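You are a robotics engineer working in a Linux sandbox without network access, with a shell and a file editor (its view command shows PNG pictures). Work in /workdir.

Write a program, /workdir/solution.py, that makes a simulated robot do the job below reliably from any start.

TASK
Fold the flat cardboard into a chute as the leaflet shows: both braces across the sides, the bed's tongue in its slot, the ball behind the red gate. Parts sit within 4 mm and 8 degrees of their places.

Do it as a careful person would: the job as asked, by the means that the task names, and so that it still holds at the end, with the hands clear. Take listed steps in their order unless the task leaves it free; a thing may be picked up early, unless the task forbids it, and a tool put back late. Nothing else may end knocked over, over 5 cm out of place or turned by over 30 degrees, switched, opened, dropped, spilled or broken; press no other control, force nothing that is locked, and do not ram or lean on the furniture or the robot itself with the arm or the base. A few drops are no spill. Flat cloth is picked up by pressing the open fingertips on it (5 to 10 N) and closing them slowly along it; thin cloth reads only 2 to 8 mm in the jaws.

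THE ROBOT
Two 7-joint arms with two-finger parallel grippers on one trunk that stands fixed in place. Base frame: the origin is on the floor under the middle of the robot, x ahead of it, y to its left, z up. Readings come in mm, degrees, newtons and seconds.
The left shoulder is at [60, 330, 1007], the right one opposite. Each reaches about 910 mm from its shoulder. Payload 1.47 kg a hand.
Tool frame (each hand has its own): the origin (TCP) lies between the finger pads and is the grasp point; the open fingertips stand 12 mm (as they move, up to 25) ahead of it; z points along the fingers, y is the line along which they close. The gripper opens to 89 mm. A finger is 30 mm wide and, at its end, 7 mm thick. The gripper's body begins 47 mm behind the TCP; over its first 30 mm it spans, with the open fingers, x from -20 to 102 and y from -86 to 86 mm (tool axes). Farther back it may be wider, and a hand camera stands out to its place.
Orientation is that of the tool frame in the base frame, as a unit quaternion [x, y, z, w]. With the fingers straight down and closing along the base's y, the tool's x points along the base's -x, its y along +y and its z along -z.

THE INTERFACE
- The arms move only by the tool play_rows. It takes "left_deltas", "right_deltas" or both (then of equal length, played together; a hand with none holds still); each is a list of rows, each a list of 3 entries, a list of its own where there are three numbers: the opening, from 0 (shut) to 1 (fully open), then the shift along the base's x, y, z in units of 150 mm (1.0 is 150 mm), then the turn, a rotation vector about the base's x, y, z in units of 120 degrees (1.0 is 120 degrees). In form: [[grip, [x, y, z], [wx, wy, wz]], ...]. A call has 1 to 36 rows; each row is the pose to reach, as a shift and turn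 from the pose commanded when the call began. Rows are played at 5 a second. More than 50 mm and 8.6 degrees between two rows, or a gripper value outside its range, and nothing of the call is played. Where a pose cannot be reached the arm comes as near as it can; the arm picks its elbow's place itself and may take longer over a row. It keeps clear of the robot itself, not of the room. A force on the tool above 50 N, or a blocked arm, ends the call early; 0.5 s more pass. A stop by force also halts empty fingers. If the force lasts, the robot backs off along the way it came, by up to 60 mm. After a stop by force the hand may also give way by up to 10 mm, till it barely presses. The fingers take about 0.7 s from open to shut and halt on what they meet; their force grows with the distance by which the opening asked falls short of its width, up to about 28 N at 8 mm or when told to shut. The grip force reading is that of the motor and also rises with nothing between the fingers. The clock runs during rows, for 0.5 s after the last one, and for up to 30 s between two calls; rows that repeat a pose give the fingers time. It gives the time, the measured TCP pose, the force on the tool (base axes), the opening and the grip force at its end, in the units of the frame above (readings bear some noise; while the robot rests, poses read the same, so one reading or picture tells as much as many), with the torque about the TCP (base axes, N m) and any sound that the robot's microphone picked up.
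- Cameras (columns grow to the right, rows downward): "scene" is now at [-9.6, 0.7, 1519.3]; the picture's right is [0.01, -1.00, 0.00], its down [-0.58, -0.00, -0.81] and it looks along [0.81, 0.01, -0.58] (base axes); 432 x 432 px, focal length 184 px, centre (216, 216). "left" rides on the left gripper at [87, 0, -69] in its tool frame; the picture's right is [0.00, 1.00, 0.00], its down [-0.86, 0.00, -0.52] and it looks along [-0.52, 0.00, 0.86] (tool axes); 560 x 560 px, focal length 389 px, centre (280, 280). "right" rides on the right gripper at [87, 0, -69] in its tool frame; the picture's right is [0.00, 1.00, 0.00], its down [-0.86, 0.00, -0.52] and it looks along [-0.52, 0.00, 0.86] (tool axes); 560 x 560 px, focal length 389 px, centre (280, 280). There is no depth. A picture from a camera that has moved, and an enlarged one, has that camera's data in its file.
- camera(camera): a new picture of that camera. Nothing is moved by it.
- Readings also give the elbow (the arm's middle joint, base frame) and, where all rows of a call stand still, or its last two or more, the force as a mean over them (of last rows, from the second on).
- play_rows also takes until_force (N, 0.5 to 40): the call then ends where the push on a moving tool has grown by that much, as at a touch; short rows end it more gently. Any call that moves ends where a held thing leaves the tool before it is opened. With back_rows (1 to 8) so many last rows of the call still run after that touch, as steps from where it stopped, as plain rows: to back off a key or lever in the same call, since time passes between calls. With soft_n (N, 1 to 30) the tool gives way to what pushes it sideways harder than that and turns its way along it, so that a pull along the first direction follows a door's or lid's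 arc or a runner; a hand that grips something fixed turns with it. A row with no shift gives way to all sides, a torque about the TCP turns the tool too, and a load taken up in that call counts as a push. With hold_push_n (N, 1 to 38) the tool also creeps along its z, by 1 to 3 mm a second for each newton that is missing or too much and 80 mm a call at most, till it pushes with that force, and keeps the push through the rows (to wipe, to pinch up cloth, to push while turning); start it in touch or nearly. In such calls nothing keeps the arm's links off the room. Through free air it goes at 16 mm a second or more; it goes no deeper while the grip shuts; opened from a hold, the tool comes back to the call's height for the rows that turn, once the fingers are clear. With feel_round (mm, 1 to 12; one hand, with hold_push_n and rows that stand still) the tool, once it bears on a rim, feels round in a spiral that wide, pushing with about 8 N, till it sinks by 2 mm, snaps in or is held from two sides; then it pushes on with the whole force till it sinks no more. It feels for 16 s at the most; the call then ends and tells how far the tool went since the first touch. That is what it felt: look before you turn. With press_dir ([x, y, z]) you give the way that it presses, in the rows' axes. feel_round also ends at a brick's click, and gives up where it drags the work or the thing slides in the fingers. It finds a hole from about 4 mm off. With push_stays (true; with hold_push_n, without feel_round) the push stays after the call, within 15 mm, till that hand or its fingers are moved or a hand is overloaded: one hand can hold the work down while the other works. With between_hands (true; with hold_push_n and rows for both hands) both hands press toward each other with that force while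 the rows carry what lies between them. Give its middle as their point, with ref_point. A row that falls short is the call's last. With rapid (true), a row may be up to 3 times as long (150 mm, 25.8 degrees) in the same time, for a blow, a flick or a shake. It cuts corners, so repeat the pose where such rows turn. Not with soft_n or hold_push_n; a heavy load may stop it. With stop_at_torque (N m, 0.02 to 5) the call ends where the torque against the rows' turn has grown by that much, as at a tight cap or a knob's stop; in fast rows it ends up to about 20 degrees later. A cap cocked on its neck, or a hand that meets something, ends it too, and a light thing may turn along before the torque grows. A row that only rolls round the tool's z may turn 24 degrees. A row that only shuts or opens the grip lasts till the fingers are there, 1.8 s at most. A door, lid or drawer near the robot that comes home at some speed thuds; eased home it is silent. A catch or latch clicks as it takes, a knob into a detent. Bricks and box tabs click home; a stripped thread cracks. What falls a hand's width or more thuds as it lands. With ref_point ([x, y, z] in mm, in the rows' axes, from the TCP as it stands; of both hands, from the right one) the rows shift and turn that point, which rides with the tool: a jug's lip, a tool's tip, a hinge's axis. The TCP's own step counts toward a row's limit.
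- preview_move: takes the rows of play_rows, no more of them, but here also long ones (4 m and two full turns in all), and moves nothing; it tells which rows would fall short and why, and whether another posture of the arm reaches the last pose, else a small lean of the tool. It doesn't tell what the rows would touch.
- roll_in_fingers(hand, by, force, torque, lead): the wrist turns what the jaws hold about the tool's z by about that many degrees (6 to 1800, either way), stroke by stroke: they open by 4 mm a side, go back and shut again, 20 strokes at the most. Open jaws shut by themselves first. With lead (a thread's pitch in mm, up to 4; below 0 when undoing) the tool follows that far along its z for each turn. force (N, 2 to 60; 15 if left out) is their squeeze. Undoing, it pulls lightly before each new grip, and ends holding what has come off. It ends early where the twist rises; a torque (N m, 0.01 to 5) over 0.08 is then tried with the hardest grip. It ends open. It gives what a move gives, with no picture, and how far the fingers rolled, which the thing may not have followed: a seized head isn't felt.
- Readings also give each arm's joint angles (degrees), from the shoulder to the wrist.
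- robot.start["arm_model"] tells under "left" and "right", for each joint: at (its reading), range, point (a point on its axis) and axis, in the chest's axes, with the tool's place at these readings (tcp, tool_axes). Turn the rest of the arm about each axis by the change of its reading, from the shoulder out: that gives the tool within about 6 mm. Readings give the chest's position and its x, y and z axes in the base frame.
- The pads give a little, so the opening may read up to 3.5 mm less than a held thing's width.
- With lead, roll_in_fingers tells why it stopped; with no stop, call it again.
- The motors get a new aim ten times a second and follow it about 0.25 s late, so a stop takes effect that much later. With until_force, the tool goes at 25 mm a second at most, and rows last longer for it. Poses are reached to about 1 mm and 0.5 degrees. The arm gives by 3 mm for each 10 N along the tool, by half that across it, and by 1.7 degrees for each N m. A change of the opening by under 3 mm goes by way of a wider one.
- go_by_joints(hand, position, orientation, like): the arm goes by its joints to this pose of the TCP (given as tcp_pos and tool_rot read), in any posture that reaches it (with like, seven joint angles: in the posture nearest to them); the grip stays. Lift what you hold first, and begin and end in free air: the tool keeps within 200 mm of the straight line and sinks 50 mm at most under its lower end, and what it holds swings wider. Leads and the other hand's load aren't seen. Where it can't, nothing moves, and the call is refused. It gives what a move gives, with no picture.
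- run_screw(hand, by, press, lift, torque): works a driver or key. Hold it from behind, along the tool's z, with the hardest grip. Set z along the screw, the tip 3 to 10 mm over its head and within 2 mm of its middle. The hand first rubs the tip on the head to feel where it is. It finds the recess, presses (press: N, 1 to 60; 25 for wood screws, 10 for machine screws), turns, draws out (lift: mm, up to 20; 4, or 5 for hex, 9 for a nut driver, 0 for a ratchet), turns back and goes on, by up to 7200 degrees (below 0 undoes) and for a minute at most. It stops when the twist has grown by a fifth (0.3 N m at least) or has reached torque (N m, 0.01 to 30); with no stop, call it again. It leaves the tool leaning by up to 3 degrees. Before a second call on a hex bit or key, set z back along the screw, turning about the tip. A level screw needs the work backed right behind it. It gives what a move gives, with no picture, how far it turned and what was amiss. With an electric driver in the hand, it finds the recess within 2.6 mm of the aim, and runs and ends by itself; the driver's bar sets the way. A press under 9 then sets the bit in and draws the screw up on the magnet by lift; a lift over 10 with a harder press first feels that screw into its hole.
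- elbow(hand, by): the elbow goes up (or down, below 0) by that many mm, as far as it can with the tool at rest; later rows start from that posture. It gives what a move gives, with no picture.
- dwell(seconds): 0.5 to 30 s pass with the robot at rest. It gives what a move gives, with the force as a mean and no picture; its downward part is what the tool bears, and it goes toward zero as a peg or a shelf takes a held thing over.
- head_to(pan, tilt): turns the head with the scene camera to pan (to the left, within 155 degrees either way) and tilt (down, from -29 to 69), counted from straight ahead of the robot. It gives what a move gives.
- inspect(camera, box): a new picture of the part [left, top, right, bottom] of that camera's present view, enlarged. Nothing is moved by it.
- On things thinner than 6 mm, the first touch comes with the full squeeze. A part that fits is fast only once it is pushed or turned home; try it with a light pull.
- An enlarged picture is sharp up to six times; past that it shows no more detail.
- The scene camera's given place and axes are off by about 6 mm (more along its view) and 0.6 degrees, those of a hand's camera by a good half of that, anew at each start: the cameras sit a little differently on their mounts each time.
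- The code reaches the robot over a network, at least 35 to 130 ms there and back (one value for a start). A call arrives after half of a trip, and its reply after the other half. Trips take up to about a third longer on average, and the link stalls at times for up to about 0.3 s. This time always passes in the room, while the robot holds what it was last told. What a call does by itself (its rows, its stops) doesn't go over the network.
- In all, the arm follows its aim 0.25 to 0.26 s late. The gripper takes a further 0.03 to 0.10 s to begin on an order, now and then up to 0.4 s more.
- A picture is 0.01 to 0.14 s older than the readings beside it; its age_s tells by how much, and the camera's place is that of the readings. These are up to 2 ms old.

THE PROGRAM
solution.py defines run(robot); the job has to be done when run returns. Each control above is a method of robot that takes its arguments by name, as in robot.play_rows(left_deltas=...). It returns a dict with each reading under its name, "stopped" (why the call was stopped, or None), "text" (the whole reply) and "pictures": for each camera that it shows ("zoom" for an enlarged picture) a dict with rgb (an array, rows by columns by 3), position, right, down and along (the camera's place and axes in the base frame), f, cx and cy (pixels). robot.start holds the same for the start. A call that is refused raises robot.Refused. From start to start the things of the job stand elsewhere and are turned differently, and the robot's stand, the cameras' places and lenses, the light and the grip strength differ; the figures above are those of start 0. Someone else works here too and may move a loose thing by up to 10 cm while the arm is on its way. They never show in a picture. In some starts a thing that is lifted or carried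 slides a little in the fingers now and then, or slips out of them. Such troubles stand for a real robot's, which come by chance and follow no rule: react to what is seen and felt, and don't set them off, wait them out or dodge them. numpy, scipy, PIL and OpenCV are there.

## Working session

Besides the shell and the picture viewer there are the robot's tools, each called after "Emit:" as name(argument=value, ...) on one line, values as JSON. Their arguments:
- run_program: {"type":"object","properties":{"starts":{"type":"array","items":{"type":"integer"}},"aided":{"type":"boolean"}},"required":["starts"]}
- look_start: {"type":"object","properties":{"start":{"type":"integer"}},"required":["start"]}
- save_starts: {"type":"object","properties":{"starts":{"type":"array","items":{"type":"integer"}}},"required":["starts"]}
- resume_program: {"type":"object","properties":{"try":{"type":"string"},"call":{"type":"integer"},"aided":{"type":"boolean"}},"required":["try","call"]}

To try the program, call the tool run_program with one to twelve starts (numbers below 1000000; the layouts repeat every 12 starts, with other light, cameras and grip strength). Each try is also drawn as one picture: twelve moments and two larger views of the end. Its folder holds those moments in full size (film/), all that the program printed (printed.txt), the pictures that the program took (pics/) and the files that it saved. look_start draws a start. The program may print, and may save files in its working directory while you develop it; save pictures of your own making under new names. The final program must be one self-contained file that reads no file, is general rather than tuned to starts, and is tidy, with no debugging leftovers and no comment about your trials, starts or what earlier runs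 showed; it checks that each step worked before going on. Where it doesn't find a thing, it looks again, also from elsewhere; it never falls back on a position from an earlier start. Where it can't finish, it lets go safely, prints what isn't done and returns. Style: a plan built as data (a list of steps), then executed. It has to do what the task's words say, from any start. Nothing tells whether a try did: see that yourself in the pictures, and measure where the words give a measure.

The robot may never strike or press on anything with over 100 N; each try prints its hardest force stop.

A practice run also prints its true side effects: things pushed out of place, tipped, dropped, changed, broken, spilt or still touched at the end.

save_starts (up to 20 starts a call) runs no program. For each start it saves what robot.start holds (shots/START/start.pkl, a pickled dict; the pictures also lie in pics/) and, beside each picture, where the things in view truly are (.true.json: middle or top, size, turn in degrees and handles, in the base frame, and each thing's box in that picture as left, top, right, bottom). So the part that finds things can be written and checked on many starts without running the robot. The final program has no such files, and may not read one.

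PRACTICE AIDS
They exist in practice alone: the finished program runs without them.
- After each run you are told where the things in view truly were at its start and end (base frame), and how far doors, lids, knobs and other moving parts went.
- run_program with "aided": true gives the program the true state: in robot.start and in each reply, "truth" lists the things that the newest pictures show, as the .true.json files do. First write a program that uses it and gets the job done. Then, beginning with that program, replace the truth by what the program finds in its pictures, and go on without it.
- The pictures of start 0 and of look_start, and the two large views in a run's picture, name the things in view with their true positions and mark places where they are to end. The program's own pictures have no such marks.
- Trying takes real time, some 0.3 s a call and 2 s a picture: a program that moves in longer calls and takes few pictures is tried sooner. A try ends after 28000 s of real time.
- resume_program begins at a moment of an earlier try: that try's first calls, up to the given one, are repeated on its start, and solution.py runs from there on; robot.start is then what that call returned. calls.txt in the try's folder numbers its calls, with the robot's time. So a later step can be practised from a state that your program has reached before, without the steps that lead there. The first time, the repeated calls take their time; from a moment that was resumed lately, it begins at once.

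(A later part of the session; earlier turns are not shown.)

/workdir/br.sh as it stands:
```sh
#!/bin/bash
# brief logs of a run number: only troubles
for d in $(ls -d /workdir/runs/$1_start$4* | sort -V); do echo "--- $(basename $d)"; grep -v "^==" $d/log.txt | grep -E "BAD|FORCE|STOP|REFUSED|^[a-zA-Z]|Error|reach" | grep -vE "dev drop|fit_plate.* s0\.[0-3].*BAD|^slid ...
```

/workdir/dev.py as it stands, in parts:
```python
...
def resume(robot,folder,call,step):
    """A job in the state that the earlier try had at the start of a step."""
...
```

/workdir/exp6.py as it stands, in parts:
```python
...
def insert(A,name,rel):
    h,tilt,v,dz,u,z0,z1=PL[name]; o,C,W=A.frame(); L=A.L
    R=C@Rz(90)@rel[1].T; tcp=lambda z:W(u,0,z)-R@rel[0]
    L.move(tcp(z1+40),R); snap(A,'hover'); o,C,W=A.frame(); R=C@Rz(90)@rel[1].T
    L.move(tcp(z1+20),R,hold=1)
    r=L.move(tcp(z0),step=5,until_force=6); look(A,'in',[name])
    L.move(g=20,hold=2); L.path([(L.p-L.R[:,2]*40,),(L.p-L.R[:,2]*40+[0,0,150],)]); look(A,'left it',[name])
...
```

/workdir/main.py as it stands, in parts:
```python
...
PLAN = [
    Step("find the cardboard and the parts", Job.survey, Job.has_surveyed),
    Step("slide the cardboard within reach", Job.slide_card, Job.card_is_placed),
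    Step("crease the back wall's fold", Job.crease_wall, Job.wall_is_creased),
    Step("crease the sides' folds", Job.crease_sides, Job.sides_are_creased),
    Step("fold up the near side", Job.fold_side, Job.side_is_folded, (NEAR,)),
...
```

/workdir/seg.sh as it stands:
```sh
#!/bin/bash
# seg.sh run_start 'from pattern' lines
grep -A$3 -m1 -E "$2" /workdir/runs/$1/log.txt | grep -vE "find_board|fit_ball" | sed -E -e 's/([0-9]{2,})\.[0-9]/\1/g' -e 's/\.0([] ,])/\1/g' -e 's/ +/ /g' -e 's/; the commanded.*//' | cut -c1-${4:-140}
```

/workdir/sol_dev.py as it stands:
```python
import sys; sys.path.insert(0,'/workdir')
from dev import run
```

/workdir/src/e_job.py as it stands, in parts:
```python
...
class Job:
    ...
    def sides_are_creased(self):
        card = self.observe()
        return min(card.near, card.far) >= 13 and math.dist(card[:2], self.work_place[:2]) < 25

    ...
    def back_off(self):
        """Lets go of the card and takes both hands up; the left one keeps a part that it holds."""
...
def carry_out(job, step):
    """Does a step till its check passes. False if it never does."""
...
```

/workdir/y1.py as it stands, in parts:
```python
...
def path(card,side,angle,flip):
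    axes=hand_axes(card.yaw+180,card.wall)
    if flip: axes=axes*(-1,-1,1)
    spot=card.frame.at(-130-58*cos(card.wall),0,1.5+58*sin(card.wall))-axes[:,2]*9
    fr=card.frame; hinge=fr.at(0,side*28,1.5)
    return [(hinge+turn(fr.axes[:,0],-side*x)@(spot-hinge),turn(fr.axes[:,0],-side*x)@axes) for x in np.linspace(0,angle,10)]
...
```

Emit:
run_program(starts=[48,56,52,57], aided=true)

```text
start 48: the program ran to its end; ended at 144 s after 80 calls; force stops 0; side effects: none; picture: runs/076_start48/film.png
truly, at the start (base frame, mm): fold-up chute middle [684.0, 202.0, 741.0], turned -98.0 degrees; tall brace middle [709.0, -68.0, 785.0], turned -2.0 degrees; low brace middle [717.0, 2.0, 767.0], turned -2.0 degrees; red gate middle [587.0, 7.0, 784.0], turned -2.0 degrees; orange ball middle [589.0, -63.0, 771.0], turned -92.0 degrees; fold-up chute near side middle [618.0, 235.0, 741.0], turned to 0.0 degrees (shut 90.0, open 0.0); small parts board middle [651.0, -31.0, 751.0], turned -92.0 degrees; fold-up chute back wall middle [707.0, 373.0, 741.0], turned to -0.0 degrees (shut 90.0, open 0.0); yellow towel middle [625.0, -311.0, 768.0]; fold-up chute far side middle [757.0, 217.0, 741.0], turned to 0.0 degrees (shut 90.0, open 0.0); fold-up chute long bed middle [730.0, 542.0, 741.0], turned to 0.0 degrees (shut 109.0, open 0.0)
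truly, at the end (base frame, mm): fold-up chute middle [549.0, 318.0, 741.0], turned -90.0 degrees; orange ball middle [589.0, -63.0, 771.0], turned -92.0 degrees; fold-up chute near side middle [482.0, 342.0, 756.0], turned to 21.0 degrees (shut 90.0, open 0.0); fold-up chute far side middle [617.0, 342.0, 754.0], turned to 17.9 degrees (shut 90.0, open 0.0); fold-up chute back wall middle [549.0, 486.0, 759.0], turned to 24.2 degrees (shut 90.0, open 0.0); fold-up chute long bed middle [549.0, 643.0, 825.0], turned to -1.8 degrees (shut 109.0, open 0.0); yellow towel middle [625.0, -311.0, 768.0]
truly, parts that move: fold-up chute near side turns from 90 (shut) to 0 (open) degrees: 0 at the start, 0 to 21.6 on the way, 21 at the end; fold-up chute back wall turns from 90 (shut) to 0 (open) degrees: -0 at the start, -0 to 76.3 on the way, 24.2 at the end; fold-up chute far side turns from 90 (shut) to 0 (open) degrees: 0 at the start, 0 to 17.9 on the way, 17.9 at the end; fold-up chute long bed turns from 109 (shut) to 0 (open) degrees: 0 at the start, -2 to 0.9 on the way, -1.8 at the end

start 56: the program ran to its end; ended at 189 s after 108 calls; force stops 0; side effects: none; picture: runs/076_start56/film.png
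truly, at the start (base frame, mm): fold-up chute middle [601.0, 202.0, 741.0], turned -109.0 degrees; tall brace middle [612.0, -120.0, 785.0], turned -4.0 degrees; low brace middle [621.0, -50.0, 767.0], turned -4.0 degrees; red gate middle [491.0, -42.0, 784.0], turned -4.0 degrees; orange ball middle [492.0, -113.0, 771.0], turned -94.0 degrees; yellow towel middle [525.0, -361.0, 768.0]; small parts board middle [554.0, -81.0, 751.0], turned -94.0 degrees; fold-up chute near side middle [543.0, 247.0, 741.0], turned to 0.0 degrees (shut 90.0, open 0.0); fold-up chute far side middle [676.0, 203.0, 741.0], turned to 0.0 degrees (shut 90.0, open 0.0); fold-up chute back wall middle [656.0, 365.0, 741.0], turned to -0.0 degrees (shut 90.0, open 0.0)
truly, at the end (base frame, mm): fold-up chute middle [551.0, 269.0, 741.0], turned -90.0 degrees; tall brace middle [612.0, -120.0, 785.0], turned -4.0 degrees; orange ball middle [492.0, -113.0, 771.0], turned -94.0 degrees; fold-up chute near side middle [484.0, 293.0, 756.0], turned to 20.5 degrees (shut 90.0, open 0.0); fold-up chute back wall middle [550.0, 437.0, 762.0], turned to 28.8 degrees (shut 90.0, open 0.0); fold-up chute far side middle [619.0, 294.0, 754.0], turned to 17.2 degrees (shut 90.0, open 0.0); fold-up chute long bed middle [550.0, 587.0, 841.0], turned to -1.6 degrees (shut 109.0, open 0.0); yellow towel middle [525.0, -361.0, 768.0]; chute leaflet middle [884.0, 193.0, 873.0], turned -93.0 degrees
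truly, parts that move: fold-up chute near side turns from 90 (shut) to 0 (open) degrees: 0 at the start, 0 to 21.3 on the way, 20.5 at the end; fold-up chute far side turns from 90 (shut) to 0 (open) degrees: 0 at the start, 0 to 17.5 on the way, 17.2 at the end; fold-up chute back wall turns from 90 (shut) to 0 (open) degrees: -0 at the start, -0 to 73.7 on the way, 28.8 at the end; fold-up chute long bed turns from 109 (shut) to 0 (open) degrees: 0 at the start, -2.2 to 3.8 on the way, -1.6 at the end

start 52: the program ran to its end; ended at 139 s after 80 calls; force stops 0; side effects: none; picture: runs/076_start52/film.png
truly, at the start (base frame, mm): fold-up chute middle [558.0, 240.0, 741.0], turned -93.0 degrees; tall brace middle [611.0, -71.0, 785.0], turned -3.0 degrees; low brace middle [620.0, -1.0, 767.0], turned -3.0 degrees; red gate middle [490.0, 6.0, 784.0], turned -3.0 degrees; orange ball middle [491.0, -64.0, 771.0], turned -93.0 degrees; fold-up chute near side middle [490.0, 269.0, 741.0], turned to 0.0 degrees (shut 90.0, open 0.0); small parts board middle [553.0, -33.0, 751.0], turned -93.0 degrees; yellow towel middle [525.0, -311.0, 768.0]; fold-up chute back wall middle [568.0, 413.0, 741.0], turned to -0.0 degrees (shut 90.0, open 0.0); fold-up chute far side middle [629.0, 261.0, 741.0], turned to 0.0 degrees (shut 90.0, open 0.0)
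truly, at the end (base frame, mm): fold-up chute middle [550.0, 318.0, 741.0], turned -90.0 degrees; orange ball middle [491.0, -64.0, 771.0], turned -93.0 degrees; fold-up chute near side middle [483.0, 343.0, 756.0], turned to 21.0 degrees (shut 90.0, open 0.0); fold-up chute far side middle [618.0, 343.0, 754.0], turned to 17.5 degrees (shut 90.0, open 0.0); fold-up chute back wall middle [550.0, 487.0, 760.0], turned to 25.3 degrees (shut 90.0, open 0.0); fold-up chute long bed middle [550.0, 643.0, 828.0], turned to -1.9 degrees (shut 109.0, open 0.0); yellow towel middle [525.0, -311.0, 768.0]; chute leaflet middle [863.0, 252.0, 873.0], turned -81.0 degrees
truly, parts that move: fold-up chute near side turns from 90 (shut) to 0 (open) degrees: 0 at the start, 0 to 21.6 on the way, 21 at the end; fold-up chute back wall turns from 90 (shut) to 0 (open) degrees: -0 at the start, -0 to 75.6 on the way, 25.3 at the end; fold-up chute far side turns from 90 (shut) to 0 (open) degrees: 0 at the start, -0.1 to 17.6 on the way, 17.5 at the end; fold-up chute long bed turns from 109 (shut) to 0 (open) degrees: 0 at the start, -2.1 to 0.2 on the way, -1.9 at the end

start 57: the program ran to its end; ended at 164 s after 95 calls; force stops 0; side effects: none; picture: runs/076_start57/film.png
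truly, at the start (base frame, mm): fold-up chute middle [649.0, 67.0, 741.0], turned -92.0 degrees; tall brace middle [705.0, -220.0, 785.0], turned 9.0 degrees; low brace middle [699.0, -150.0, 767.0], turned 9.0 degrees; red gate middle [571.0, -171.0, 784.0], turned 9.0 degrees; orange ball middle [587.0, -239.0, 771.0], turned -81.0 degrees; small parts board middle [641.0, -195.0, 751.0], turned -81.0 degrees; fold-up chute near side middle [580.0, 95.0, 741.0], turned to 0.0 degrees (shut 90.0, open 0.0); yellow towel middle [625.0, -461.0, 768.0]
truly, at the end (base frame, mm): fold-up chute middle [551.0, 167.0, 741.0], turned -90.0 degrees; tall brace middle [705.0, -220.0, 785.0], turned 9.0 degrees; low brace middle [699.0, -150.0, 767.0], turned 9.0 degrees; red gate middle [571.0, -171.0, 784.0], turned 9.0 degrees; orange ball middle [587.0, -239.0, 771.0], turned -81.0 degrees; fold-up chute near side middle [484.0, 191.0, 757.0], turned to 21.2 degrees (shut 90.0, open 0.0); fold-up chute far side middle [619.0, 191.0, 754.0], turned to 17.4 degrees (shut 90.0, open 0.0); fold-up chute back wall middle [551.0, 335.0, 759.0], turned to 24.4 degrees (shut 90.0, open 0.0); fold-up chute long bed middle [550.0, 492.0, 825.0], turned to -2.0 degrees (shut 109.0, open 0.0)
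truly, parts that move: fold-up chute near side turns from 90 (shut) to 0 (open) degrees: 0 at the start, 0 to 21.5 on the way, 21.2 at the end; fold-up chute long bed turns from 109 (shut) to 0 (open) degrees: 0 at the start, -2.2 to 2.4 on the way, -2 at the end; fold-up chute back wall turns from 90 (shut) to 0 (open) degrees: -0 at the start, -0 to 74.5 on the way, 24.4 at the end; fold-up chute far side turns from 90 (shut) to 0 (open) degrees: 0 at the start, 0 to 17.5 on the way, 17.4 at the end
```

```bash
cd /workdir && d=$(ls -d runs/*_start57 | tail -1 | sed 's/runs.//;s/_start57//'); for s in 48 56 52 57; do echo "-- $s"; ./seg.sh ${d}_start$s '== .*crease the sides' 14 170; done
```

```text
-- 48
== #62 t=105 crease the sides' folds
 #66 confirm_card [617 234 -92 0.1 0.3 23 -1.3] err [1.1 -1 0.8 -0 0.2 -0.6 0.7] s0.89 n157
 rock from [-30, 41, 37, 102, -62, 61, -51] t 117
 rock to [-29, 41, 36, 102, -61, 61, -52] t 123 [-0.2, -0.3, -0.6] 50
 rock from [-42, 30, 35, 118, -63, 51, -53] t 127
 rock to [-42, 30, 34, 118, -63, 50, -53] t 132 [0.6, -0.3, 1.1] 50
 #80 observe_card [549 315 -89 21 18 23 -3] err [0.2 -2.1 0.4 0.7 0.5 -0.4 -1.2] s0.99 n507
The chute is built and the ball is behind its gate.
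-- 56
== #77 t=126 crease the sides' folds
 #81 confirm_card [591 236 -97 0 0.2 24 -1.6] err [-2.2 1.9 -0.2 0 0.2 -0.3 0.4] s0.87 n165
 rock from [-31, 37, 34, 107, -59, 53, -58] t 138
 STOP #84 stopped in row 10 (left hand): the held thing left the tool
 #84 play failed left miss [-31 6.2 12] F [-1.1, -0.9, 0] joints [-40, 23, 31, 131, -137, 29, 28]
crease the sides' folds: stopped in row 10 (left hand): the held thing left the tool
 #91 observe_card [615 237 -89 0.6 0.2 28 -5] err [-2.7 0.6 0.3 0.6 0.1 0.2 -3.3] s1.00 n762
 #94 confirm_card [615 238 -89 0 0.3 28 -2.4] err [-2.6 1.8 0.2 0 0.2 0.3 -0.7] s0.87 n152
 rock from [-31, 41, 38, 102, -63, 63, -48] t 163
 rock to [-29, 40, 36, 103, -61, 62, -49] t 169 [0.9, -0.4, 0.1] 50
 rock from [-38, 30, 37, 119, -63, 54, -47] t 172
 rock to [-37, 30, 36, 118, -62, 54, -48] t 177 [-0.1, -0.3, 0.6] 50
 #108 observe_card [549 269 -89 21 17 28 -3.7] err [-1.7 0.6 0.4 1.3 0.7 0.1 -2.1] s0.99 n678
The chute is built and the ball is behind its gate.
-- 52
== #62 t=101 crease the sides' folds
 #66 confirm_card [556 239 -92 0 0.1 23 -0.9] err [0.1 -0.9 -0.1 0 0.1 -0.7 1.1] s0.99 n187
 rock from [-36, 30, 34, 117, -53, 47, -56] t 113
 rock to [-33, 29, 31, 118, -52, 45, -57] t 119 [-0.4, 0, -0.2] 50
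 rock from [-40, 29, 29, 118, -52, 43, -63] t 122
 rock to [-40, 29, 29, 118, -52, 43, -63] t 128 [-0.3, 0.3, -0.7] 50
 #80 observe_card [550 317 -90 21 18 25 -4.2] err [0.8 -0.8 -0.2 0.5 0.5 0.1 -2.3] s0.99 n606
The chute is built and the ball is behind its gate.
-- 57
== #77 t=126 crease the sides' folds
 #81 confirm_card [611 158 -90 0.1 0.2 23 -1.9] err [-0.5 1.3 0.2 0.1 0.2 -0 0.2] s0.87 n151
 rock from [-22, 41, 36, 102, -57, 63, -46] t 137
 rock to [-21, 40, 35, 102, -56, 62, -46] t 144 [-0.4, 0.1, -0.5] 49
 rock from [-26, 30, 37, 117, -55, 56, -42] t 146
 rock to [-27, 31, 37, 117, -55, 57, -42] t 152 [-0.3, -0.3, 0] 49
 #95 observe_card [549 166 -89 21 18 24 -2.3] err [-1.1 -0.3 0.3 -0.2 0.6 0.3 -0.3] s1.00 n458
The chute is built and the ball is behind its gate.
```

```bash
cd /workdir && cat > solution.py <<'EOF'
import sys; sys.path.insert(0,'/workdir')
import dev, main as M
def run(robot):
    job=dev.resume(robot,'075_start48',72,3)
    job.left.opening=30
    print(job.link.readings['left_joint angles'])
    job.back_off()
    print(job.link.readings['left_joint angles'],job.left.measured)
    print(job.sides_are_creased() or M.carry_out(job,M.PLAN[3]))
EOF
```

```text
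(no output)
```

Emit:
resume_program(try="075_start48", call=72, aided=true)

```text
start 48: the program ran to its end; ended at 175 s after 26 calls; force stops 0; side effects: none; picture: runs/077_start48/film.png
truly, at the start (base frame, mm): fold-up chute middle [684.0, 202.0, 741.0], turned -98.0 degrees; tall brace middle [709.0, -68.0, 785.0], turned -2.0 degrees; low brace middle [717.0, 2.0, 767.0], turned -2.0 degrees; red gate middle [587.0, 7.0, 784.0], turned -2.0 degrees; orange ball middle [589.0, -63.0, 771.0], turned -92.0 degrees; fold-up chute near side middle [618.0, 235.0, 741.0], turned to 0.0 degrees (shut 90.0, open 0.0); small parts board middle [651.0, -31.0, 751.0], turned -92.0 degrees; fold-up chute back wall middle [707.0, 373.0, 741.0], turned to -0.0 degrees (shut 90.0, open 0.0); yellow towel middle [625.0, -311.0, 768.0]; fold-up chute far side middle [757.0, 217.0, 741.0], turned to 0.0 degrees (shut 90.0, open 0.0); fold-up chute long bed middle [730.0, 542.0, 741.0], turned to 0.0 degrees (shut 109.0, open 0.0)
truly, at the end (base frame, mm): fold-up chute middle [552.0, 317.0, 741.0], turned -90.0 degrees; orange ball middle [589.0, -63.0, 771.0], turned -92.0 degrees; fold-up chute near side middle [484.0, 341.0, 755.0], turned to 18.5 degrees (shut 90.0, open 0.0); fold-up chute far side middle [619.0, 342.0, 754.0], turned to 18.1 degrees (shut 90.0, open 0.0); fold-up chute back wall middle [550.0, 485.0, 759.0], turned to 24.7 degrees (shut 90.0, open 0.0); fold-up chute long bed middle [549.0, 641.0, 827.0], turned to -1.5 degrees (shut 109.0, open 0.0); yellow towel middle [625.0, -311.0, 768.0]
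truly, parts that move: fold-up chute near side turns from 90 (shut) to 0 (open) degrees: 0 at the start, 0 to 20.6 on the way, 18.5 at the end; fold-up chute back wall turns from 90 (shut) to 0 (open) degrees: -0 at the start, -0 to 74.8 on the way, 24.7 at the end; fold-up chute far side turns from 90 (shut) to 0 (open) degrees: 0 at the start, 0 to 18.6 on the way, 18.1 at the end; fold-up chute long bed turns from 109 (shut) to 0 (open) degrees: 0 at the start, -2.1 to 2.1 on the way, -1.5 at the end
```

```bash
cd /workdir && cut -c1-170 $(ls -dt runs/* | head -1)/log.txt
```

```text
[2.1, 89.2, -79.0, 26.2, -126.6, -92.9, 63.2]
  #1 touch left True left [0.1 0.1 23.1] w50.3
  ! #3 left hand out of reach, approached as far as the arm can: row 8 (row 8: joint 6 at its end (1 is at the shoulder); short by 11.0 mm and 0.0 
  #3 play failed left miss [-2.3 -1.2 -101.3] F [0.5, -0.2, 0.3] joints [1.3, 78.9, -63.6, 26.5, -144.7, -95.8, 63.2]
[-7.4, 21.6, -0.8, 91.0, -23.3, 82.5, -95.6] [561.1 495.6 959.8]
  #10 observe_card [549.2 316.8 -92.8 19.1 3.7 24.4 -1.3] err [0.2 -2.2 0.2 0.6 0.0 -0.6 0.4] s0.99 n465
== #10 t=146 crease the sides' folds
  #13 confirm_card [548.1 317.3 -92.8 18.8 3.7 24.3 -0.4] err [-0.9 -1.7 0.2 0.3 0.0 -0.7 1.3] s0.91 n125
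  #26 observe_card [551.4 315.2 -89.7 19.6 18.7 25.0 -5.2] err [-0.6 -1.8 0.3 1.1 0.6 0.3 -3.7] s1.00 n513
True
```

```bash
cd /workdir && cp sol_dev.py solution.py && grep ^DROP dev.py
```

```text
DROP=0
```

Emit:
run_program(starts=[60,61,62,63,64,65,66,67,68,69,70,71], aided=true)

```text
start 60: the program ran to its end; ended at 604 s after 333 calls; force stops 0; side effects: none; picture: runs/078_start60/film.png
truly, at the start (base frame, mm): fold-up chute middle [684.0, 202.0, 741.0], turned -98.0 degrees; tall brace middle [709.0, -68.0, 785.0], turned -2.0 degrees; low brace middle [717.0, 2.0, 767.0], turned -2.0 degrees; red gate middle [587.0, 7.0, 784.0], turned -2.0 degrees; orange ball middle [589.0, -63.0, 771.0], turned -92.0 degrees; yellow towel middle [625.0, -311.0, 768.0]; small parts board middle [651.0, -31.0, 751.0], turned -92.0 degrees; fold-up chute near side middle [618.0, 235.0, 741.0], turned to 0.0 degrees (shut 90.0, open 0.0)
truly, at the end (base frame, mm): fold-up chute middle [557.0, 325.0, 741.0], turned -92.0 degrees; tall brace middle [562.0, 425.0, 776.0], turned -3.0 degrees; low brace middle [556.0, 315.0, 758.0], turned -2.0 degrees; red gate middle [560.0, 379.0, 837.0], turned -3.0 degrees; orange ball middle [560.0, 402.0, 833.0], turned -54.0 degrees; fold-up chute near side middle [530.0, 351.0, 783.0], turned to 89.6 degrees (shut 90.0, open 0.0); fold-up chute long bed middle [557.0, 333.0, 785.0], turned to 107.9 degrees (shut 109.0, open 0.0); fold-up chute far side middle [587.0, 349.0, 783.0], turned to 89.2 degrees (shut 90.0, open 0.0); fold-up chute back wall middle [563.0, 455.0, 784.0], turned to 91.0 degrees (shut 90.0, open 0.0); yellow towel middle [625.0, -311.0, 768.0]
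truly, parts that move: fold-up chute near side turns from 90 (shut) to 0 (open) degrees: 0 at the start, 0 to 119 on the way, 89.6 at the end; fold-up chute back wall turns from 90 (shut) to 0 (open) degrees: -0 at the start, -0 to 112 on the way, 91 at the end; fold-up chute far side turns from 90 (shut) to 0 (open) degrees: 0 at the start, 0 to 125.5 on the way, 89.2 at the end; fold-up chute long bed turns from 109 (shut) to 0 (open) degrees: 0 at the start, -2.2 to 108.1 on the way, 107.9 at the end

start 61: the program ran to its end; ended at 610 s after 329 calls; force stops 0; side effects: none; picture: runs/078_start61/film.png
truly, at the start (base frame, mm): fold-up chute middle [626.0, 145.0, 741.0], turned -93.0 degrees; tall brace middle [699.0, -169.0, 785.0], turned 1.0 degrees; low brace middle [702.0, -99.0, 767.0], turned 1.0 degrees; red gate middle [572.0, -102.0, 784.0], turned 1.0 degrees; orange ball middle [492.0, -241.0, 761.0], turned 120.0 degrees; yellow towel middle [575.0, -411.0, 768.0]; small parts board middle [638.0, -136.0, 751.0], turned -89.0 degrees; fold-up chute near side middle [557.0, 174.0, 741.0], turned to 0.0 degrees (shut 90.0, open 0.0); fold-up chute back wall middle [636.0, 317.0, 741.0], turned to -0.0 degrees (shut 90.0, open 0.0); fold-up chute far side middle [697.0, 166.0, 741.0], turned to 0.0 degrees (shut 90.0, open 0.0)
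truly, at the end (base frame, mm): fold-up chute middle [557.0, 217.0, 741.0], turned -92.0 degrees; tall brace middle [560.0, 317.0, 776.0], turned -2.0 degrees; low brace middle [557.0, 206.0, 758.0], turned -2.0 degrees; red gate middle [559.0, 271.0, 837.0], turned -2.0 degrees; orange ball middle [561.0, 294.0, 833.0], turned -96.0 degrees; fold-up chute near side middle [530.0, 242.0, 783.0], turned to 89.7 degrees (shut 90.0, open 0.0); fold-up chute long bed middle [558.0, 224.0, 785.0], turned to 107.7 degrees (shut 109.0, open 0.0); fold-up chute far side middle [587.0, 241.0, 783.0], turned to 88.9 degrees (shut 90.0, open 0.0); fold-up chute back wall middle [561.0, 346.0, 784.0], turned to 91.2 degrees (shut 90.0, open 0.0); yellow towel middle [575.0, -411.0, 768.0]
truly, parts that move: fold-up chute near side turns from 90 (shut) to 0 (open) degrees: 0 at the start, 0 to 122.9 on the way, 89.7 at the end; fold-up chute back wall turns from 90 (shut) to 0 (open) degrees: -0 at the start, -0 to 112 on the way, 91.2 at the end; fold-up chute far side turns from 90 (shut) to 0 (open) degrees: 0 at the start, 0 to 121.6 on the way, 88.9 at the end; fold-up chute long bed turns from 109 (shut) to 0 (open) degrees: 0 at the start, -2.3 to 107.8 on the way, 107.7 at the end

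start 62: the program ran to its end; ended at 616 s after 345 calls; force stops 1, the hardest at 50 N; side effects: none; picture: runs/078_start62/film.png
truly, at the start (base frame, mm): fold-up chute middle [604.0, 121.0, 741.0], turned -102.0 degrees; tall brace middle [710.0, -177.0, 785.0], turned -6.0 degrees; low brace middle [723.0, -108.0, 767.0], turned -6.0 degrees; red gate middle [594.0, -94.0, 784.0], turned -6.0 degrees; orange ball middle [591.0, -164.0, 771.0], turned -96.0 degrees; fold-up chute near side middle [540.0, 159.0, 741.0], turned to 0.0 degrees (shut 90.0, open 0.0); yellow towel middle [575.0, -411.0, 768.0]; small parts board middle [655.0, -136.0, 751.0], turned -96.0 degrees; fold-up chute far side middle [677.0, 131.0, 741.0], turned to 0.0 degrees (shut 90.0, open 0.0)
truly, at the end (base frame, mm): fold-up chute middle [557.0, 229.0, 741.0], turned -93.0 degrees; tall brace middle [562.0, 329.0, 776.0], turned -3.0 degrees; low brace middle [556.0, 218.0, 758.0], turned -3.0 degrees; red gate middle [559.0, 283.0, 837.0], turned -3.0 degrees; orange ball middle [559.0, 306.0, 833.0], turned -38.0 degrees; fold-up chute near side middle [529.0, 255.0, 783.0], turned to 88.5 degrees (shut 90.0, open 0.0); fold-up chute long bed middle [557.0, 237.0, 785.0], turned to 108.0 degrees (shut 109.0, open 0.0); fold-up chute far side middle [586.0, 252.0, 783.0], turned to 90.2 degrees (shut 90.0, open 0.0); fold-up chute back wall middle [563.0, 358.0, 784.0], turned to 91.0 degrees (shut 90.0, open 0.0); yellow towel middle [575.0, -411.0, 768.0]
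truly, parts that move: fold-up chute near side turns from 90 (shut) to 0 (open) degrees: 0 at the start, 0 to 118.5 on the way, 88.5 at the end; fold-up chute far side turns from 90 (shut) to 0 (open) degrees: 0 at the start, 0 to 125.1 on the way, 90.2 at the end; fold-up chute back wall turns from 90 (shut) to 0 (open) degrees: -0 at the start, -0 to 112 on the way, 91 at the end; fold-up chute long bed turns from 109 (shut) to 0 (open) degrees: 0 at the start, -2.2 to 108.1 on the way, 108 at the end

start 63: the program ran to its end; ended at 621 s after 348 calls; force stops 0; side effects: none; picture: runs/078_start63/film.png
truly, at the start (base frame, mm): fold-up chute middle [591.0, 131.0, 741.0], turned -109.0 degrees; tall brace middle [729.0, -140.0, 785.0], turned -1.0 degrees; low brace middle [735.0, -70.0, 767.0], turned -1.0 degrees; red gate middle [605.0, -69.0, 784.0], turned -1.0 degrees; orange ball middle [609.0, -139.0, 771.0], turned -95.0 degrees; fold-up chute near side middle [533.0, 176.0, 741.0], turned to 0.0 degrees (shut 90.0, open 0.0); fold-up chute back wall middle [646.0, 294.0, 741.0], turned to -0.0 degrees (shut 90.0, open 0.0); fold-up chute far side middle [665.0, 132.0, 741.0], turned to 0.0 degrees (shut 90.0, open 0.0); fold-up chute long bed middle [701.0, 456.0, 741.0], turned to 0.0 degrees (shut 109.0, open 0.0); yellow towel middle [575.0, -361.0, 768.0]; chute leaflet middle [939.0, 328.0, 873.0], turned -98.0 degrees; small parts board middle [670.0, -104.0, 751.0], turned -91.0 degrees
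truly, at the end (base frame, mm): fold-up chute middle [560.0, 243.0, 741.0], turned -93.0 degrees; tall brace middle [565.0, 344.0, 776.0], turned -3.0 degrees; low brace middle [559.0, 232.0, 758.0], turned -3.0 degrees; red gate middle [563.0, 297.0, 837.0], turned -3.0 degrees; orange ball middle [560.0, 320.0, 833.0], turned -93.0 degrees; fold-up chute near side middle [533.0, 269.0, 783.0], turned to 89.8 degrees (shut 90.0, open 0.0); fold-up chute long bed middle [560.0, 249.0, 785.0], turned to 107.1 degrees (shut 109.0, open 0.0); fold-up chute far side middle [590.0, 266.0, 783.0], turned to 88.9 degrees (shut 90.0, open 0.0); fold-up chute back wall middle [565.0, 372.0, 784.0], turned to 91.8 degrees (shut 90.0, open 0.0); yellow towel middle [575.0, -361.0, 768.0]
truly, parts that move: fold-up chute near side turns from 90 (shut) to 0 (open) degrees: 0 at the start, 0 to 122.4 on the way, 89.8 at the end; fold-up chute back wall turns from 90 (shut) to 0 (open) degrees: -0 at the start, -0 to 112.1 on the way, 91.8 at the end; fold-up chute far side turns from 90 (shut) to 0 (open) degrees: 0 at the start, 0 to 125.2 on the way, 88.9 at the end; fold-up chute long bed turns from 109 (shut) to 0 (open) degrees: 0 at the start, -2 to 107.2 on the way, 107.1 at the end

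start 64: the program ran to its end; ended at 591 s after 331 calls; force stops 0; side effects: none; picture: runs/078_start64/film.png
truly, at the start (base frame, mm): fold-up chute middle [558.0, 240.0, 741.0], turned -93.0 degrees; tall brace middle [611.0, -71.0, 785.0], turned -3.0 degrees; low brace middle [620.0, -1.0, 767.0], turned -3.0 degrees; red gate middle [490.0, 6.0, 784.0], turned -3.0 degrees; orange ball middle [491.0, -64.0, 771.0], turned -93.0 degrees; fold-up chute near side middle [490.0, 269.0, 741.0], turned to 0.0 degrees (shut 90.0, open 0.0); yellow towel middle [525.0, -311.0, 768.0]; small parts board middle [553.0, -33.0, 751.0], turned -93.0 degrees; fold-up chute far side middle [629.0, 261.0, 741.0], turned to 0.0 degrees (shut 90.0, open 0.0); fold-up chute back wall middle [568.0, 413.0, 741.0], turned to -0.0 degrees (shut 90.0, open 0.0); fold-up chute long bed middle [578.0, 583.0, 741.0], turned to 0.0 degrees (shut 109.0, open 0.0); chute leaflet middle [863.0, 252.0, 873.0], turned -81.0 degrees
truly, at the end (base frame, mm): fold-up chute middle [560.0, 321.0, 741.0], turned -91.0 degrees; tall brace middle [562.0, 421.0, 776.0], turned -1.0 degrees; low brace middle [560.0, 310.0, 758.0], turned -1.0 degrees; red gate middle [561.0, 375.0, 837.0], turned -1.0 degrees; orange ball middle [562.0, 398.0, 833.0], turned -36.0 degrees; fold-up chute near side middle [532.0, 346.0, 783.0], turned to 89.7 degrees (shut 90.0, open 0.0); fold-up chute long bed middle [560.0, 328.0, 785.0], turned to 107.5 degrees (shut 109.0, open 0.0); fold-up chute far side middle [589.0, 345.0, 783.0], turned to 89.1 degrees (shut 90.0, open 0.0); fold-up chute back wall middle [562.0, 450.0, 784.0], turned to 91.3 degrees (shut 90.0,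 open 0.0); yellow towel middle [525.0, -311.0, 768.0]; chute leaflet middle [863.0, 252.0, 873.0], turned -81.0 degrees
truly, parts that move: fold-up chute near side turns from 90 (shut) to 0 (open) degrees: 0 at the start, 0 to 125.6 on the way, 89.7 at the end; fold-up chute far side turns from 90 (shut) to 0 (open) degrees: 0 at the start, -0.1 to 123.2 on the way, 89.1 at the end; fold-up chute back wall turns from 90 (shut) to 0 (open) degrees: -0 at the start, -0 to 112.1 on the way, 91.3 at the end; fold-up chute long bed turns from 109 (shut) to 0 (open) degrees: 0 at the start, -2.1 to 107.6 on the way, 107.5 at the end

start 65: the program ran to its end; ended at 654 s after 359 calls; force stops 0; side effects: none; picture: runs/078_start65/film.png
truly, at the start (base frame, mm): fold-up chute middle [643.0, 167.0, 741.0], turned -95.0 degrees; tall brace middle [751.0, -122.0, 785.0], turned 0.0 degrees; low brace middle [756.0, -52.0, 767.0], turned 0.0 degrees; red gate middle [626.0, -53.0, 784.0], turned 0.0 degrees; orange ball middle [631.0, -123.0, 771.0], turned -90.0 degrees; yellow towel middle [575.0, -361.0, 768.0]; fold-up chute near side middle [576.0, 198.0, 741.0], turned to 0.0 degrees (shut 90.0, open 0.0); small parts board middle [691.0, -88.0, 751.0], turned -90.0 degrees; fold-up chute back wall middle [658.0, 339.0, 741.0], turned to -0.0 degrees (shut 90.0, open 0.0); fold-up chute far side middle [715.0, 186.0, 741.0], turned to 0.0 degrees (shut 90.0, open 0.0)
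truly, at the end (base frame, mm): fold-up chute middle [554.0, 261.0, 741.0], turned -91.0 degrees; tall brace middle [556.0, 361.0, 776.0], turned -1.0 degrees; low brace middle [553.0, 251.0, 758.0], turned -1.0 degrees; red gate middle [555.0, 316.0, 837.0], turned -1.0 degrees; orange ball middle [550.0, 339.0, 833.0], turned 18.0 degrees; fold-up chute near side middle [526.0, 287.0, 783.0], turned to 89.4 degrees (shut 90.0, open 0.0); fold-up chute long bed middle [554.0, 270.0, 785.0], turned to 108.6 degrees (shut 109.0, open 0.0); fold-up chute far side middle [583.0, 285.0, 783.0], turned to 89.3 degrees (shut 90.0, open 0.0); fold-up chute back wall middle [557.0, 391.0, 784.0], turned to 90.2 degrees (shut 90.0, open 0.0); yellow towel middle [575.0, -361.0, 768.0]
truly, parts that move: fold-up chute near side turns from 90 (shut) to 0 (open) degrees: 0 at the start, 0 to 123.2 on the way, 89.4 at the end; fold-up chute back wall turns from 90 (shut) to 0 (open) degrees: -0 at the start, -0 to 112 on the way, 90.2 at the end; fold-up chute far side turns from 90 (shut) to 0 (open) degrees: 0 at the start, 0 to 124.5 on the way, 89.3 at the end; fold-up chute long bed turns from 109 (shut) to 0 (open) degrees: 0 at the start, -2.3 to 108.7 on the way, 108.6 at the end

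start 66: the program ran to its end; ended at 614 s after 330 calls; force stops 0; side effects: none; picture: runs/078_start66/film.png
truly, at the start (base frame, mm): fold-up chute middle [671.0, 174.0, 741.0], turned -95.0 degrees; tall brace middle [713.0, -142.0, 785.0], turned -12.0 degrees; low brace middle [732.0, -74.0, 767.0], turned -12.0 degrees; red gate middle [605.0, -48.0, 784.0], turned -12.0 degrees; orange ball middle [596.0, -118.0, 771.0], turned -102.0 degrees; fold-up chute near side middle [604.0, 204.0, 741.0], turned to 0.0 degrees (shut 90.0, open 0.0); yellow towel middle [625.0, -361.0, 768.0]; small parts board middle [662.0, -96.0, 751.0], turned -102.0 degrees; fold-up chute far side middle [743.0, 193.0, 741.0], turned to 0.0 degrees (shut 90.0, open 0.0); fold-up chute back wall middle [685.0, 346.0, 741.0], turned to -0.0 degrees (shut 90.0, open 0.0)
truly, at the end (base frame, mm): fold-up chute middle [565.0, 288.0, 741.0], turned -92.0 degrees; tall brace middle [569.0, 389.0, 776.0], turned -2.0 degrees; low brace middle [565.0, 278.0, 758.0], turned -2.0 degrees; red gate middle [568.0, 342.0, 837.0], turned -2.0 degrees; orange ball middle [568.0, 365.0, 833.0], turned -53.0 degrees; fold-up chute near side middle [538.0, 314.0, 783.0], turned to 90.1 degrees (shut 90.0, open 0.0); fold-up chute long bed middle [565.0, 295.0, 785.0], turned to 107.7 degrees (shut 109.0, open 0.0); fold-up chute far side middle [595.0, 312.0, 783.0], turned to 88.6 degrees (shut 90.0, open 0.0); fold-up chute back wall middle [570.0, 417.0, 784.0], turned to 91.2 degrees (shut 90.0, open 0.0); yellow towel middle [625.0, -361.0, 768.0]
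truly, parts that move: fold-up chute near side turns from 90 (shut) to 0 (open) degrees: 0 at the start, 0 to 125.7 on the way, 90.1 at the end; fold-up chute far side turns from 90 (shut) to 0 (open) degrees: 0 at the start, 0 to 121.1 on the way, 88.6 at the end; fold-up chute back wall turns from 90 (shut) to 0 (open) degrees: -0 at the start, -0 to 111.9 on the way, 91.2 at the end; fold-up chute long bed turns from 109 (shut) to 0 (open) degrees: 0 at the start, -2.2 to 107.8 on the way, 107.7 at the end

start 67: the program ran to its end; ended at 626 s after 329 calls; force stops 0; side effects: none; picture: runs/078_start67/film.png
truly, at the start (base frame, mm): fold-up chute middle [637.0, 145.0, 741.0], turned -86.0 degrees; tall brace middle [712.0, -178.0, 785.0], turned -3.0 degrees; low brace middle [721.0, -109.0, 767.0], turned -3.0 degrees; red gate middle [591.0, -101.0, 784.0], turned -3.0 degrees; orange ball middle [592.0, -171.0, 771.0], turned -93.0 degrees; fold-up chute near side middle [566.0, 164.0, 741.0], turned to 0.0 degrees (shut 90.0, open 0.0); fold-up chute back wall middle [624.0, 317.0, 741.0], turned to -0.0 degrees (shut 90.0, open 0.0); yellow towel middle [575.0, -411.0, 768.0]; fold-up chute far side middle [705.0, 174.0, 741.0], turned to 0.0 degrees (shut 90.0, open 0.0); small parts board middle [654.0, -140.0, 751.0], turned -93.0 degrees; fold-up chute long bed middle [611.0, 486.0, 741.0], turned to 0.0 degrees (shut 109.0, open 0.0); chute leaflet middle [921.0, 182.0, 873.0], turned -99.0 degrees
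truly, at the end (base frame, mm): fold-up chute middle [564.0, 221.0, 741.0], turned -91.0 degrees; tall brace middle [566.0, 320.0, 776.0], turned -1.0 degrees; low brace middle [564.0, 210.0, 758.0], turned -1.0 degrees; red gate middle [565.0, 274.0, 837.0], turned -1.0 degrees; orange ball middle [564.0, 297.0, 833.0], turned -82.0 degrees; fold-up chute near side middle [536.0, 246.0, 783.0], turned to 89.6 degrees (shut 90.0, open 0.0); fold-up chute long bed middle [564.0, 227.0, 785.0], turned to 107.5 degrees (shut 109.0, open 0.0); fold-up chute far side middle [593.0, 245.0, 783.0], turned to 89.1 degrees (shut 90.0, open 0.0); fold-up chute back wall middle [566.0, 349.0, 784.0], turned to 91.4 degrees (shut 90.0, open 0.0); yellow towel middle [575.0, -411.0, 768.0]; chute leaflet middle [921.0, 182.0, 873.0], turned -99.0 degrees
truly, parts that move: fold-up chute near side turns from 90 (shut) to 0 (open) degrees: 0 at the start, 0 to 119.8 on the way, 89.6 at the end; fold-up chute back wall turns from 90 (shut) to 0 (open) degrees: -0 at the start, -0 to 112.1 on the way, 91.4 at the end; fold-up chute far side turns from 90 (shut) to 0 (open) degrees: 0 at the start, -0.1 to 123.5 on the way, 89.1 at the end; fold-up chute long bed turns from 109 (shut) to 0 (open) degrees: 0 at the start, -2.2 to 107.6 on the way, 107.5 at the end

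start 68: the program ran to its end; ended at 612 s after 345 calls; force stops 0; side effects: none; picture: runs/078_start68/film.png
truly, at the start (base frame, mm): fold-up chute middle [601.0, 202.0, 741.0], turned -109.0 degrees; tall brace middle [612.0, -120.0, 785.0], turned -4.0 degrees; low brace middle [621.0, -50.0, 767.0], turned -4.0 degrees; red gate middle [491.0, -42.0, 784.0], turned -4.0 degrees; orange ball middle [492.0, -113.0, 771.0], turned -94.0 degrees; small parts board middle [554.0, -81.0, 751.0], turned -94.0 degrees; yellow towel middle [525.0, -361.0, 768.0]; fold-up chute near side middle [543.0, 247.0, 741.0], turned to 0.0 degrees (shut 90.0, open 0.0); fold-up chute far side middle [676.0, 203.0, 741.0], turned to 0.0 degrees (shut 90.0, open 0.0); fold-up chute back wall middle [656.0, 365.0, 741.0], turned to -0.0 degrees (shut 90.0, open 0.0)
truly, at the end (base frame, mm): fold-up chute middle [564.0, 282.0, 741.0], turned -93.0 degrees; tall brace middle [568.0, 383.0, 776.0], turned -3.0 degrees; low brace middle [563.0, 272.0, 758.0], turned -3.0 degrees; red gate middle [567.0, 336.0, 837.0], turned -3.0 degrees; orange ball middle [567.0, 359.0, 833.0], turned -35.0 degrees; fold-up chute near side middle [537.0, 308.0, 783.0], turned to 89.8 degrees (shut 90.0, open 0.0); fold-up chute long bed middle [564.0, 289.0, 785.0], turned to 107.6 degrees (shut 109.0, open 0.0); fold-up chute far side middle [593.0, 305.0, 783.0], turned to 89.0 degrees (shut 90.0, open 0.0); fold-up chute back wall middle [569.0, 411.0, 784.0], turned to 91.3 degrees (shut 90.0, open 0.0); yellow towel middle [525.0, -361.0, 768.0]; chute leaflet middle [884.0, 193.0, 873.0], turned -93.0 degrees
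truly, parts that move: fold-up chute near side turns from 90 (shut) to 0 (open) degrees: 0 at the start, 0 to 121.2 on the way, 89.8 at the end; fold-up chute far side turns from 90 (shut) to 0 (open) degrees: 0 at the start, 0 to 123.2 on the way, 89 at the end; fold-up chute back wall turns from 90 (shut) to 0 (open) degrees: -0 at the start, -0 to 112 on the way, 91.3 at the end; fold-up chute long bed turns from 109 (shut) to 0 (open) degrees: 0 at the start, -2.2 to 107.8 on the way, 107.6 at the end

start 69: the program ran to its end; ended at 616 s after 345 calls; force stops 0; side effects: none; picture: runs/078_start69/film.png
truly, at the start (base frame, mm): fold-up chute middle [649.0, 67.0, 741.0], turned -92.0 degrees; tall brace middle [705.0, -220.0, 785.0], turned 9.0 degrees; low brace middle [699.0, -150.0, 767.0], turned 9.0 degrees; red gate middle [571.0, -171.0, 784.0], turned 9.0 degrees; orange ball middle [587.0, -239.0, 771.0], turned -81.0 degrees; fold-up chute near side middle [580.0, 95.0, 741.0], turned to 0.0 degrees (shut 90.0, open 0.0); fold-up chute back wall middle [655.0, 240.0, 741.0], turned to -0.0 degrees (shut 90.0, open 0.0); fold-up chute far side middle [720.0, 89.0, 741.0], turned to 0.0 degrees (shut 90.0, open 0.0); small parts board middle [641.0, -195.0, 751.0], turned -81.0 degrees; yellow towel middle [625.0, -461.0, 768.0]
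truly, at the end (base frame, mm): fold-up chute middle [556.0, 168.0, 741.0], turned -92.0 degrees; tall brace middle [561.0, 269.0, 776.0], turned -2.0 degrees; low brace middle [555.0, 158.0, 758.0], turned -2.0 degrees; red gate middle [559.0, 222.0, 837.0], turned -2.0 degrees; orange ball middle [560.0, 245.0, 834.0], turned 9.0 degrees; fold-up chute near side middle [529.0, 194.0, 783.0], turned to 89.9 degrees (shut 90.0, open 0.0); fold-up chute long bed middle [556.0, 174.0, 785.0], turned to 106.3 degrees (shut 109.0, open 0.0); fold-up chute far side middle [586.0, 192.0, 783.0], turned to 88.8 degrees (shut 90.0, open 0.0); fold-up chute back wall middle [561.0, 296.0, 784.0], turned to 92.6 degrees (shut 90.0, open 0.0)
truly, parts that move: fold-up chute near side turns from 90 (shut) to 0 (open) degrees: 0 at the start, 0 to 122.6 on the way, 89.9 at the end; fold-up chute back wall turns from 90 (shut) to 0 (open) degrees: -0 at the start, -0 to 112 on the way, 92.6 at the end; fold-up chute far side turns from 90 (shut) to 0 (open) degrees: 0 at the start, 0 to 123.7 on the way, 88.8 at the end; fold-up chute long bed turns from 109 (shut) to 0 (open) degrees: 0 at the start, -2.2 to 106.5 on the way, 106.3 at the end

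start 70: the program ran to its end; ended at 603 s after 329 calls; force stops 0; side effects: none; picture: runs/078_start70/film.png
truly, at the start (base frame, mm): fold-up chute middle [623.0, 192.0, 741.0], turned -88.0 degrees; tall brace middle [662.0, -77.0, 785.0], turned -2.0 degrees; low brace middle [670.0, -7.0, 767.0], turned -2.0 degrees; red gate middle [540.0, -2.0, 784.0], turned -2.0 degrees; orange ball middle [542.0, -72.0, 771.0], turned -92.0 degrees; fold-up chute near side middle [552.0, 215.0, 741.0], turned to 0.0 degrees (shut 90.0, open 0.0); fold-up chute back wall middle [617.0, 365.0, 741.0], turned to -0.0 degrees (shut 90.0, open 0.0); yellow towel middle [575.0, -311.0, 768.0]; fold-up chute far side middle [692.0, 219.0, 741.0], turned to 0.0 degrees (shut 90.0, open 0.0); small parts board middle [603.0, -40.0, 751.0], turned -92.0 degrees
truly, at the end (base frame, mm): fold-up chute middle [561.0, 308.0, 741.0], turned -90.0 degrees; tall brace middle [561.0, 408.0, 776.0], turned -1.0 degrees; low brace middle [560.0, 297.0, 758.0], turned 0.0 degrees; red gate middle [560.0, 362.0, 837.0], turned 0.0 degrees; orange ball middle [560.0, 385.0, 832.0], turned -45.0 degrees; fold-up chute near side middle [532.0, 333.0, 783.0], turned to 88.2 degrees (shut 90.0, open 0.0); fold-up chute long bed middle [561.0, 317.0, 785.0], turned to 109.0 degrees (shut 109.0, open 0.0); fold-up chute far side middle [589.0, 333.0, 783.0], turned to 90.5 degrees (shut 90.0, open 0.0); fold-up chute back wall middle [562.0, 438.0, 784.0], turned to 89.9 degrees (shut 90.0, open 0.0); yellow towel middle [575.0, -311.0, 768.0]
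truly, parts that move: fold-up chute near side turns from 90 (shut) to 0 (open) degrees: 0 at the start, 0 to 122.7 on the way, 88.2 at the end; fold-up chute back wall turns from 90 (shut) to 0 (open) degrees: -0 at the start, -0 to 112 on the way, 89.9 at the end; fold-up chute far side turns from 90 (shut) to 0 (open) degrees: 0 at the start, -0.1 to 125.3 on the way, 90.5 at the end; fold-up chute long bed turns from 109 (shut) to 0 (open) degrees: 0 at the start, -2.2 to 109 on the way, 109 at the end

start 71: the program ran to its end; ended at 667 s after 358 calls; force stops 0; side effects: none; picture: runs/078_start71/film.png
truly, at the start (base frame, mm): fold-up chute middle [716.0, 161.0, 741.0], turned -91.0 degrees; tall brace middle [726.0, -132.0, 785.0], turned -8.0 degrees; low brace middle [741.0, -63.0, 767.0], turned -8.0 degrees; red gate middle [613.0, -45.0, 784.0], turned -8.0 degrees; orange ball middle [608.0, -115.0, 771.0], turned -98.0 degrees; fold-up chute near side middle [646.0, 187.0, 741.0], turned to 0.0 degrees (shut 90.0, open 0.0); yellow towel middle [625.0, -361.0, 768.0]; small parts board middle [672.0, -89.0, 751.0], turned -98.0 degrees; fold-up chute back wall middle [720.0, 333.0, 741.0], turned to -0.0 degrees (shut 90.0, open 0.0)
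truly, at the end (base frame, mm): fold-up chute middle [559.0, 274.0, 741.0], turned -91.0 degrees; tall brace middle [560.0, 375.0, 776.0], turned -1.0 degrees; low brace middle [558.0, 264.0, 758.0], turned -1.0 degrees; red gate middle [560.0, 328.0, 837.0], turned -1.0 degrees; orange ball middle [560.0, 351.0, 833.0], turned -52.0 degrees; fold-up chute near side middle [531.0, 299.0, 783.0], turned to 89.4 degrees (shut 90.0, open 0.0); fold-up chute long bed middle [559.0, 282.0, 785.0], turned to 108.1 degrees (shut 109.0, open 0.0); fold-up chute far side middle [588.0, 298.0, 783.0], turned to 89.4 degrees (shut 90.0, open 0.0); fold-up chute back wall middle [561.0, 404.0, 784.0], turned to 90.9 degrees (shut 90.0, open 0.0); yellow towel middle [625.0, -361.0, 768.0]
truly, parts that move: fold-up chute near side turns from 90 (shut) to 0 (open) degrees: 0 at the start, 0 to 120.6 on the way, 89.4 at the end; fold-up chute back wall turns from 90 (shut) to 0 (open) degrees: -0 at the start, -0 to 112 on the way, 90.9 at the end; fold-up chute far side turns from 90 (shut) to 0 (open) degrees: 0 at the start, 0 to 123.7 on the way, 89.4 at the end; fold-up chute long bed turns from 109 (shut) to 0 (open) degrees: 0 at the start, -2.2 to 108.1 on the way, 108.1 at the end
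```

```bash
cd /workdir; ./br.sh 078 150 14
```

```text
--- 078_start60
Moved #251 [-2 6 -1 0 0]
OK
--- 078_start61
OK
--- 078_start62
 STOP #29  3 (left hand): the held thing left the tool
 STOP #45  4 (left hand): the held thing left the tool
 STOP #68  1 (right hand): the force on the tool passed its limit at 50 N (the readings are from after the
crease the back wall's fold:  1 (right hand): the force on the tool passed its limit at 50 N (the readings are from after the stop)
OK
--- 078_start63
OK
--- 078_start64
OK
--- 078_start65
 STOP #29  3 (left hand): the held thing left the tool
 STOP #192  1 (left hand): the held thing left the tool
fit the low brace: the left hand is empty
OK
--- 078_start66
OK
--- 078_start67
Moved #250 [4 8 0 0 0]
OK
--- 078_start68
 STOP #174  3 (right hand): the held thing left the tool
OK
--- 078_start69
 REFUSED go_by_joints was refused: it found no way there; nothing moved
OK
--- 078_start70
OK
--- 078_start71
 STOP #146  1 (left hand): the held thing left the tool
fit the tall brace: the left hand is empty
OK
```

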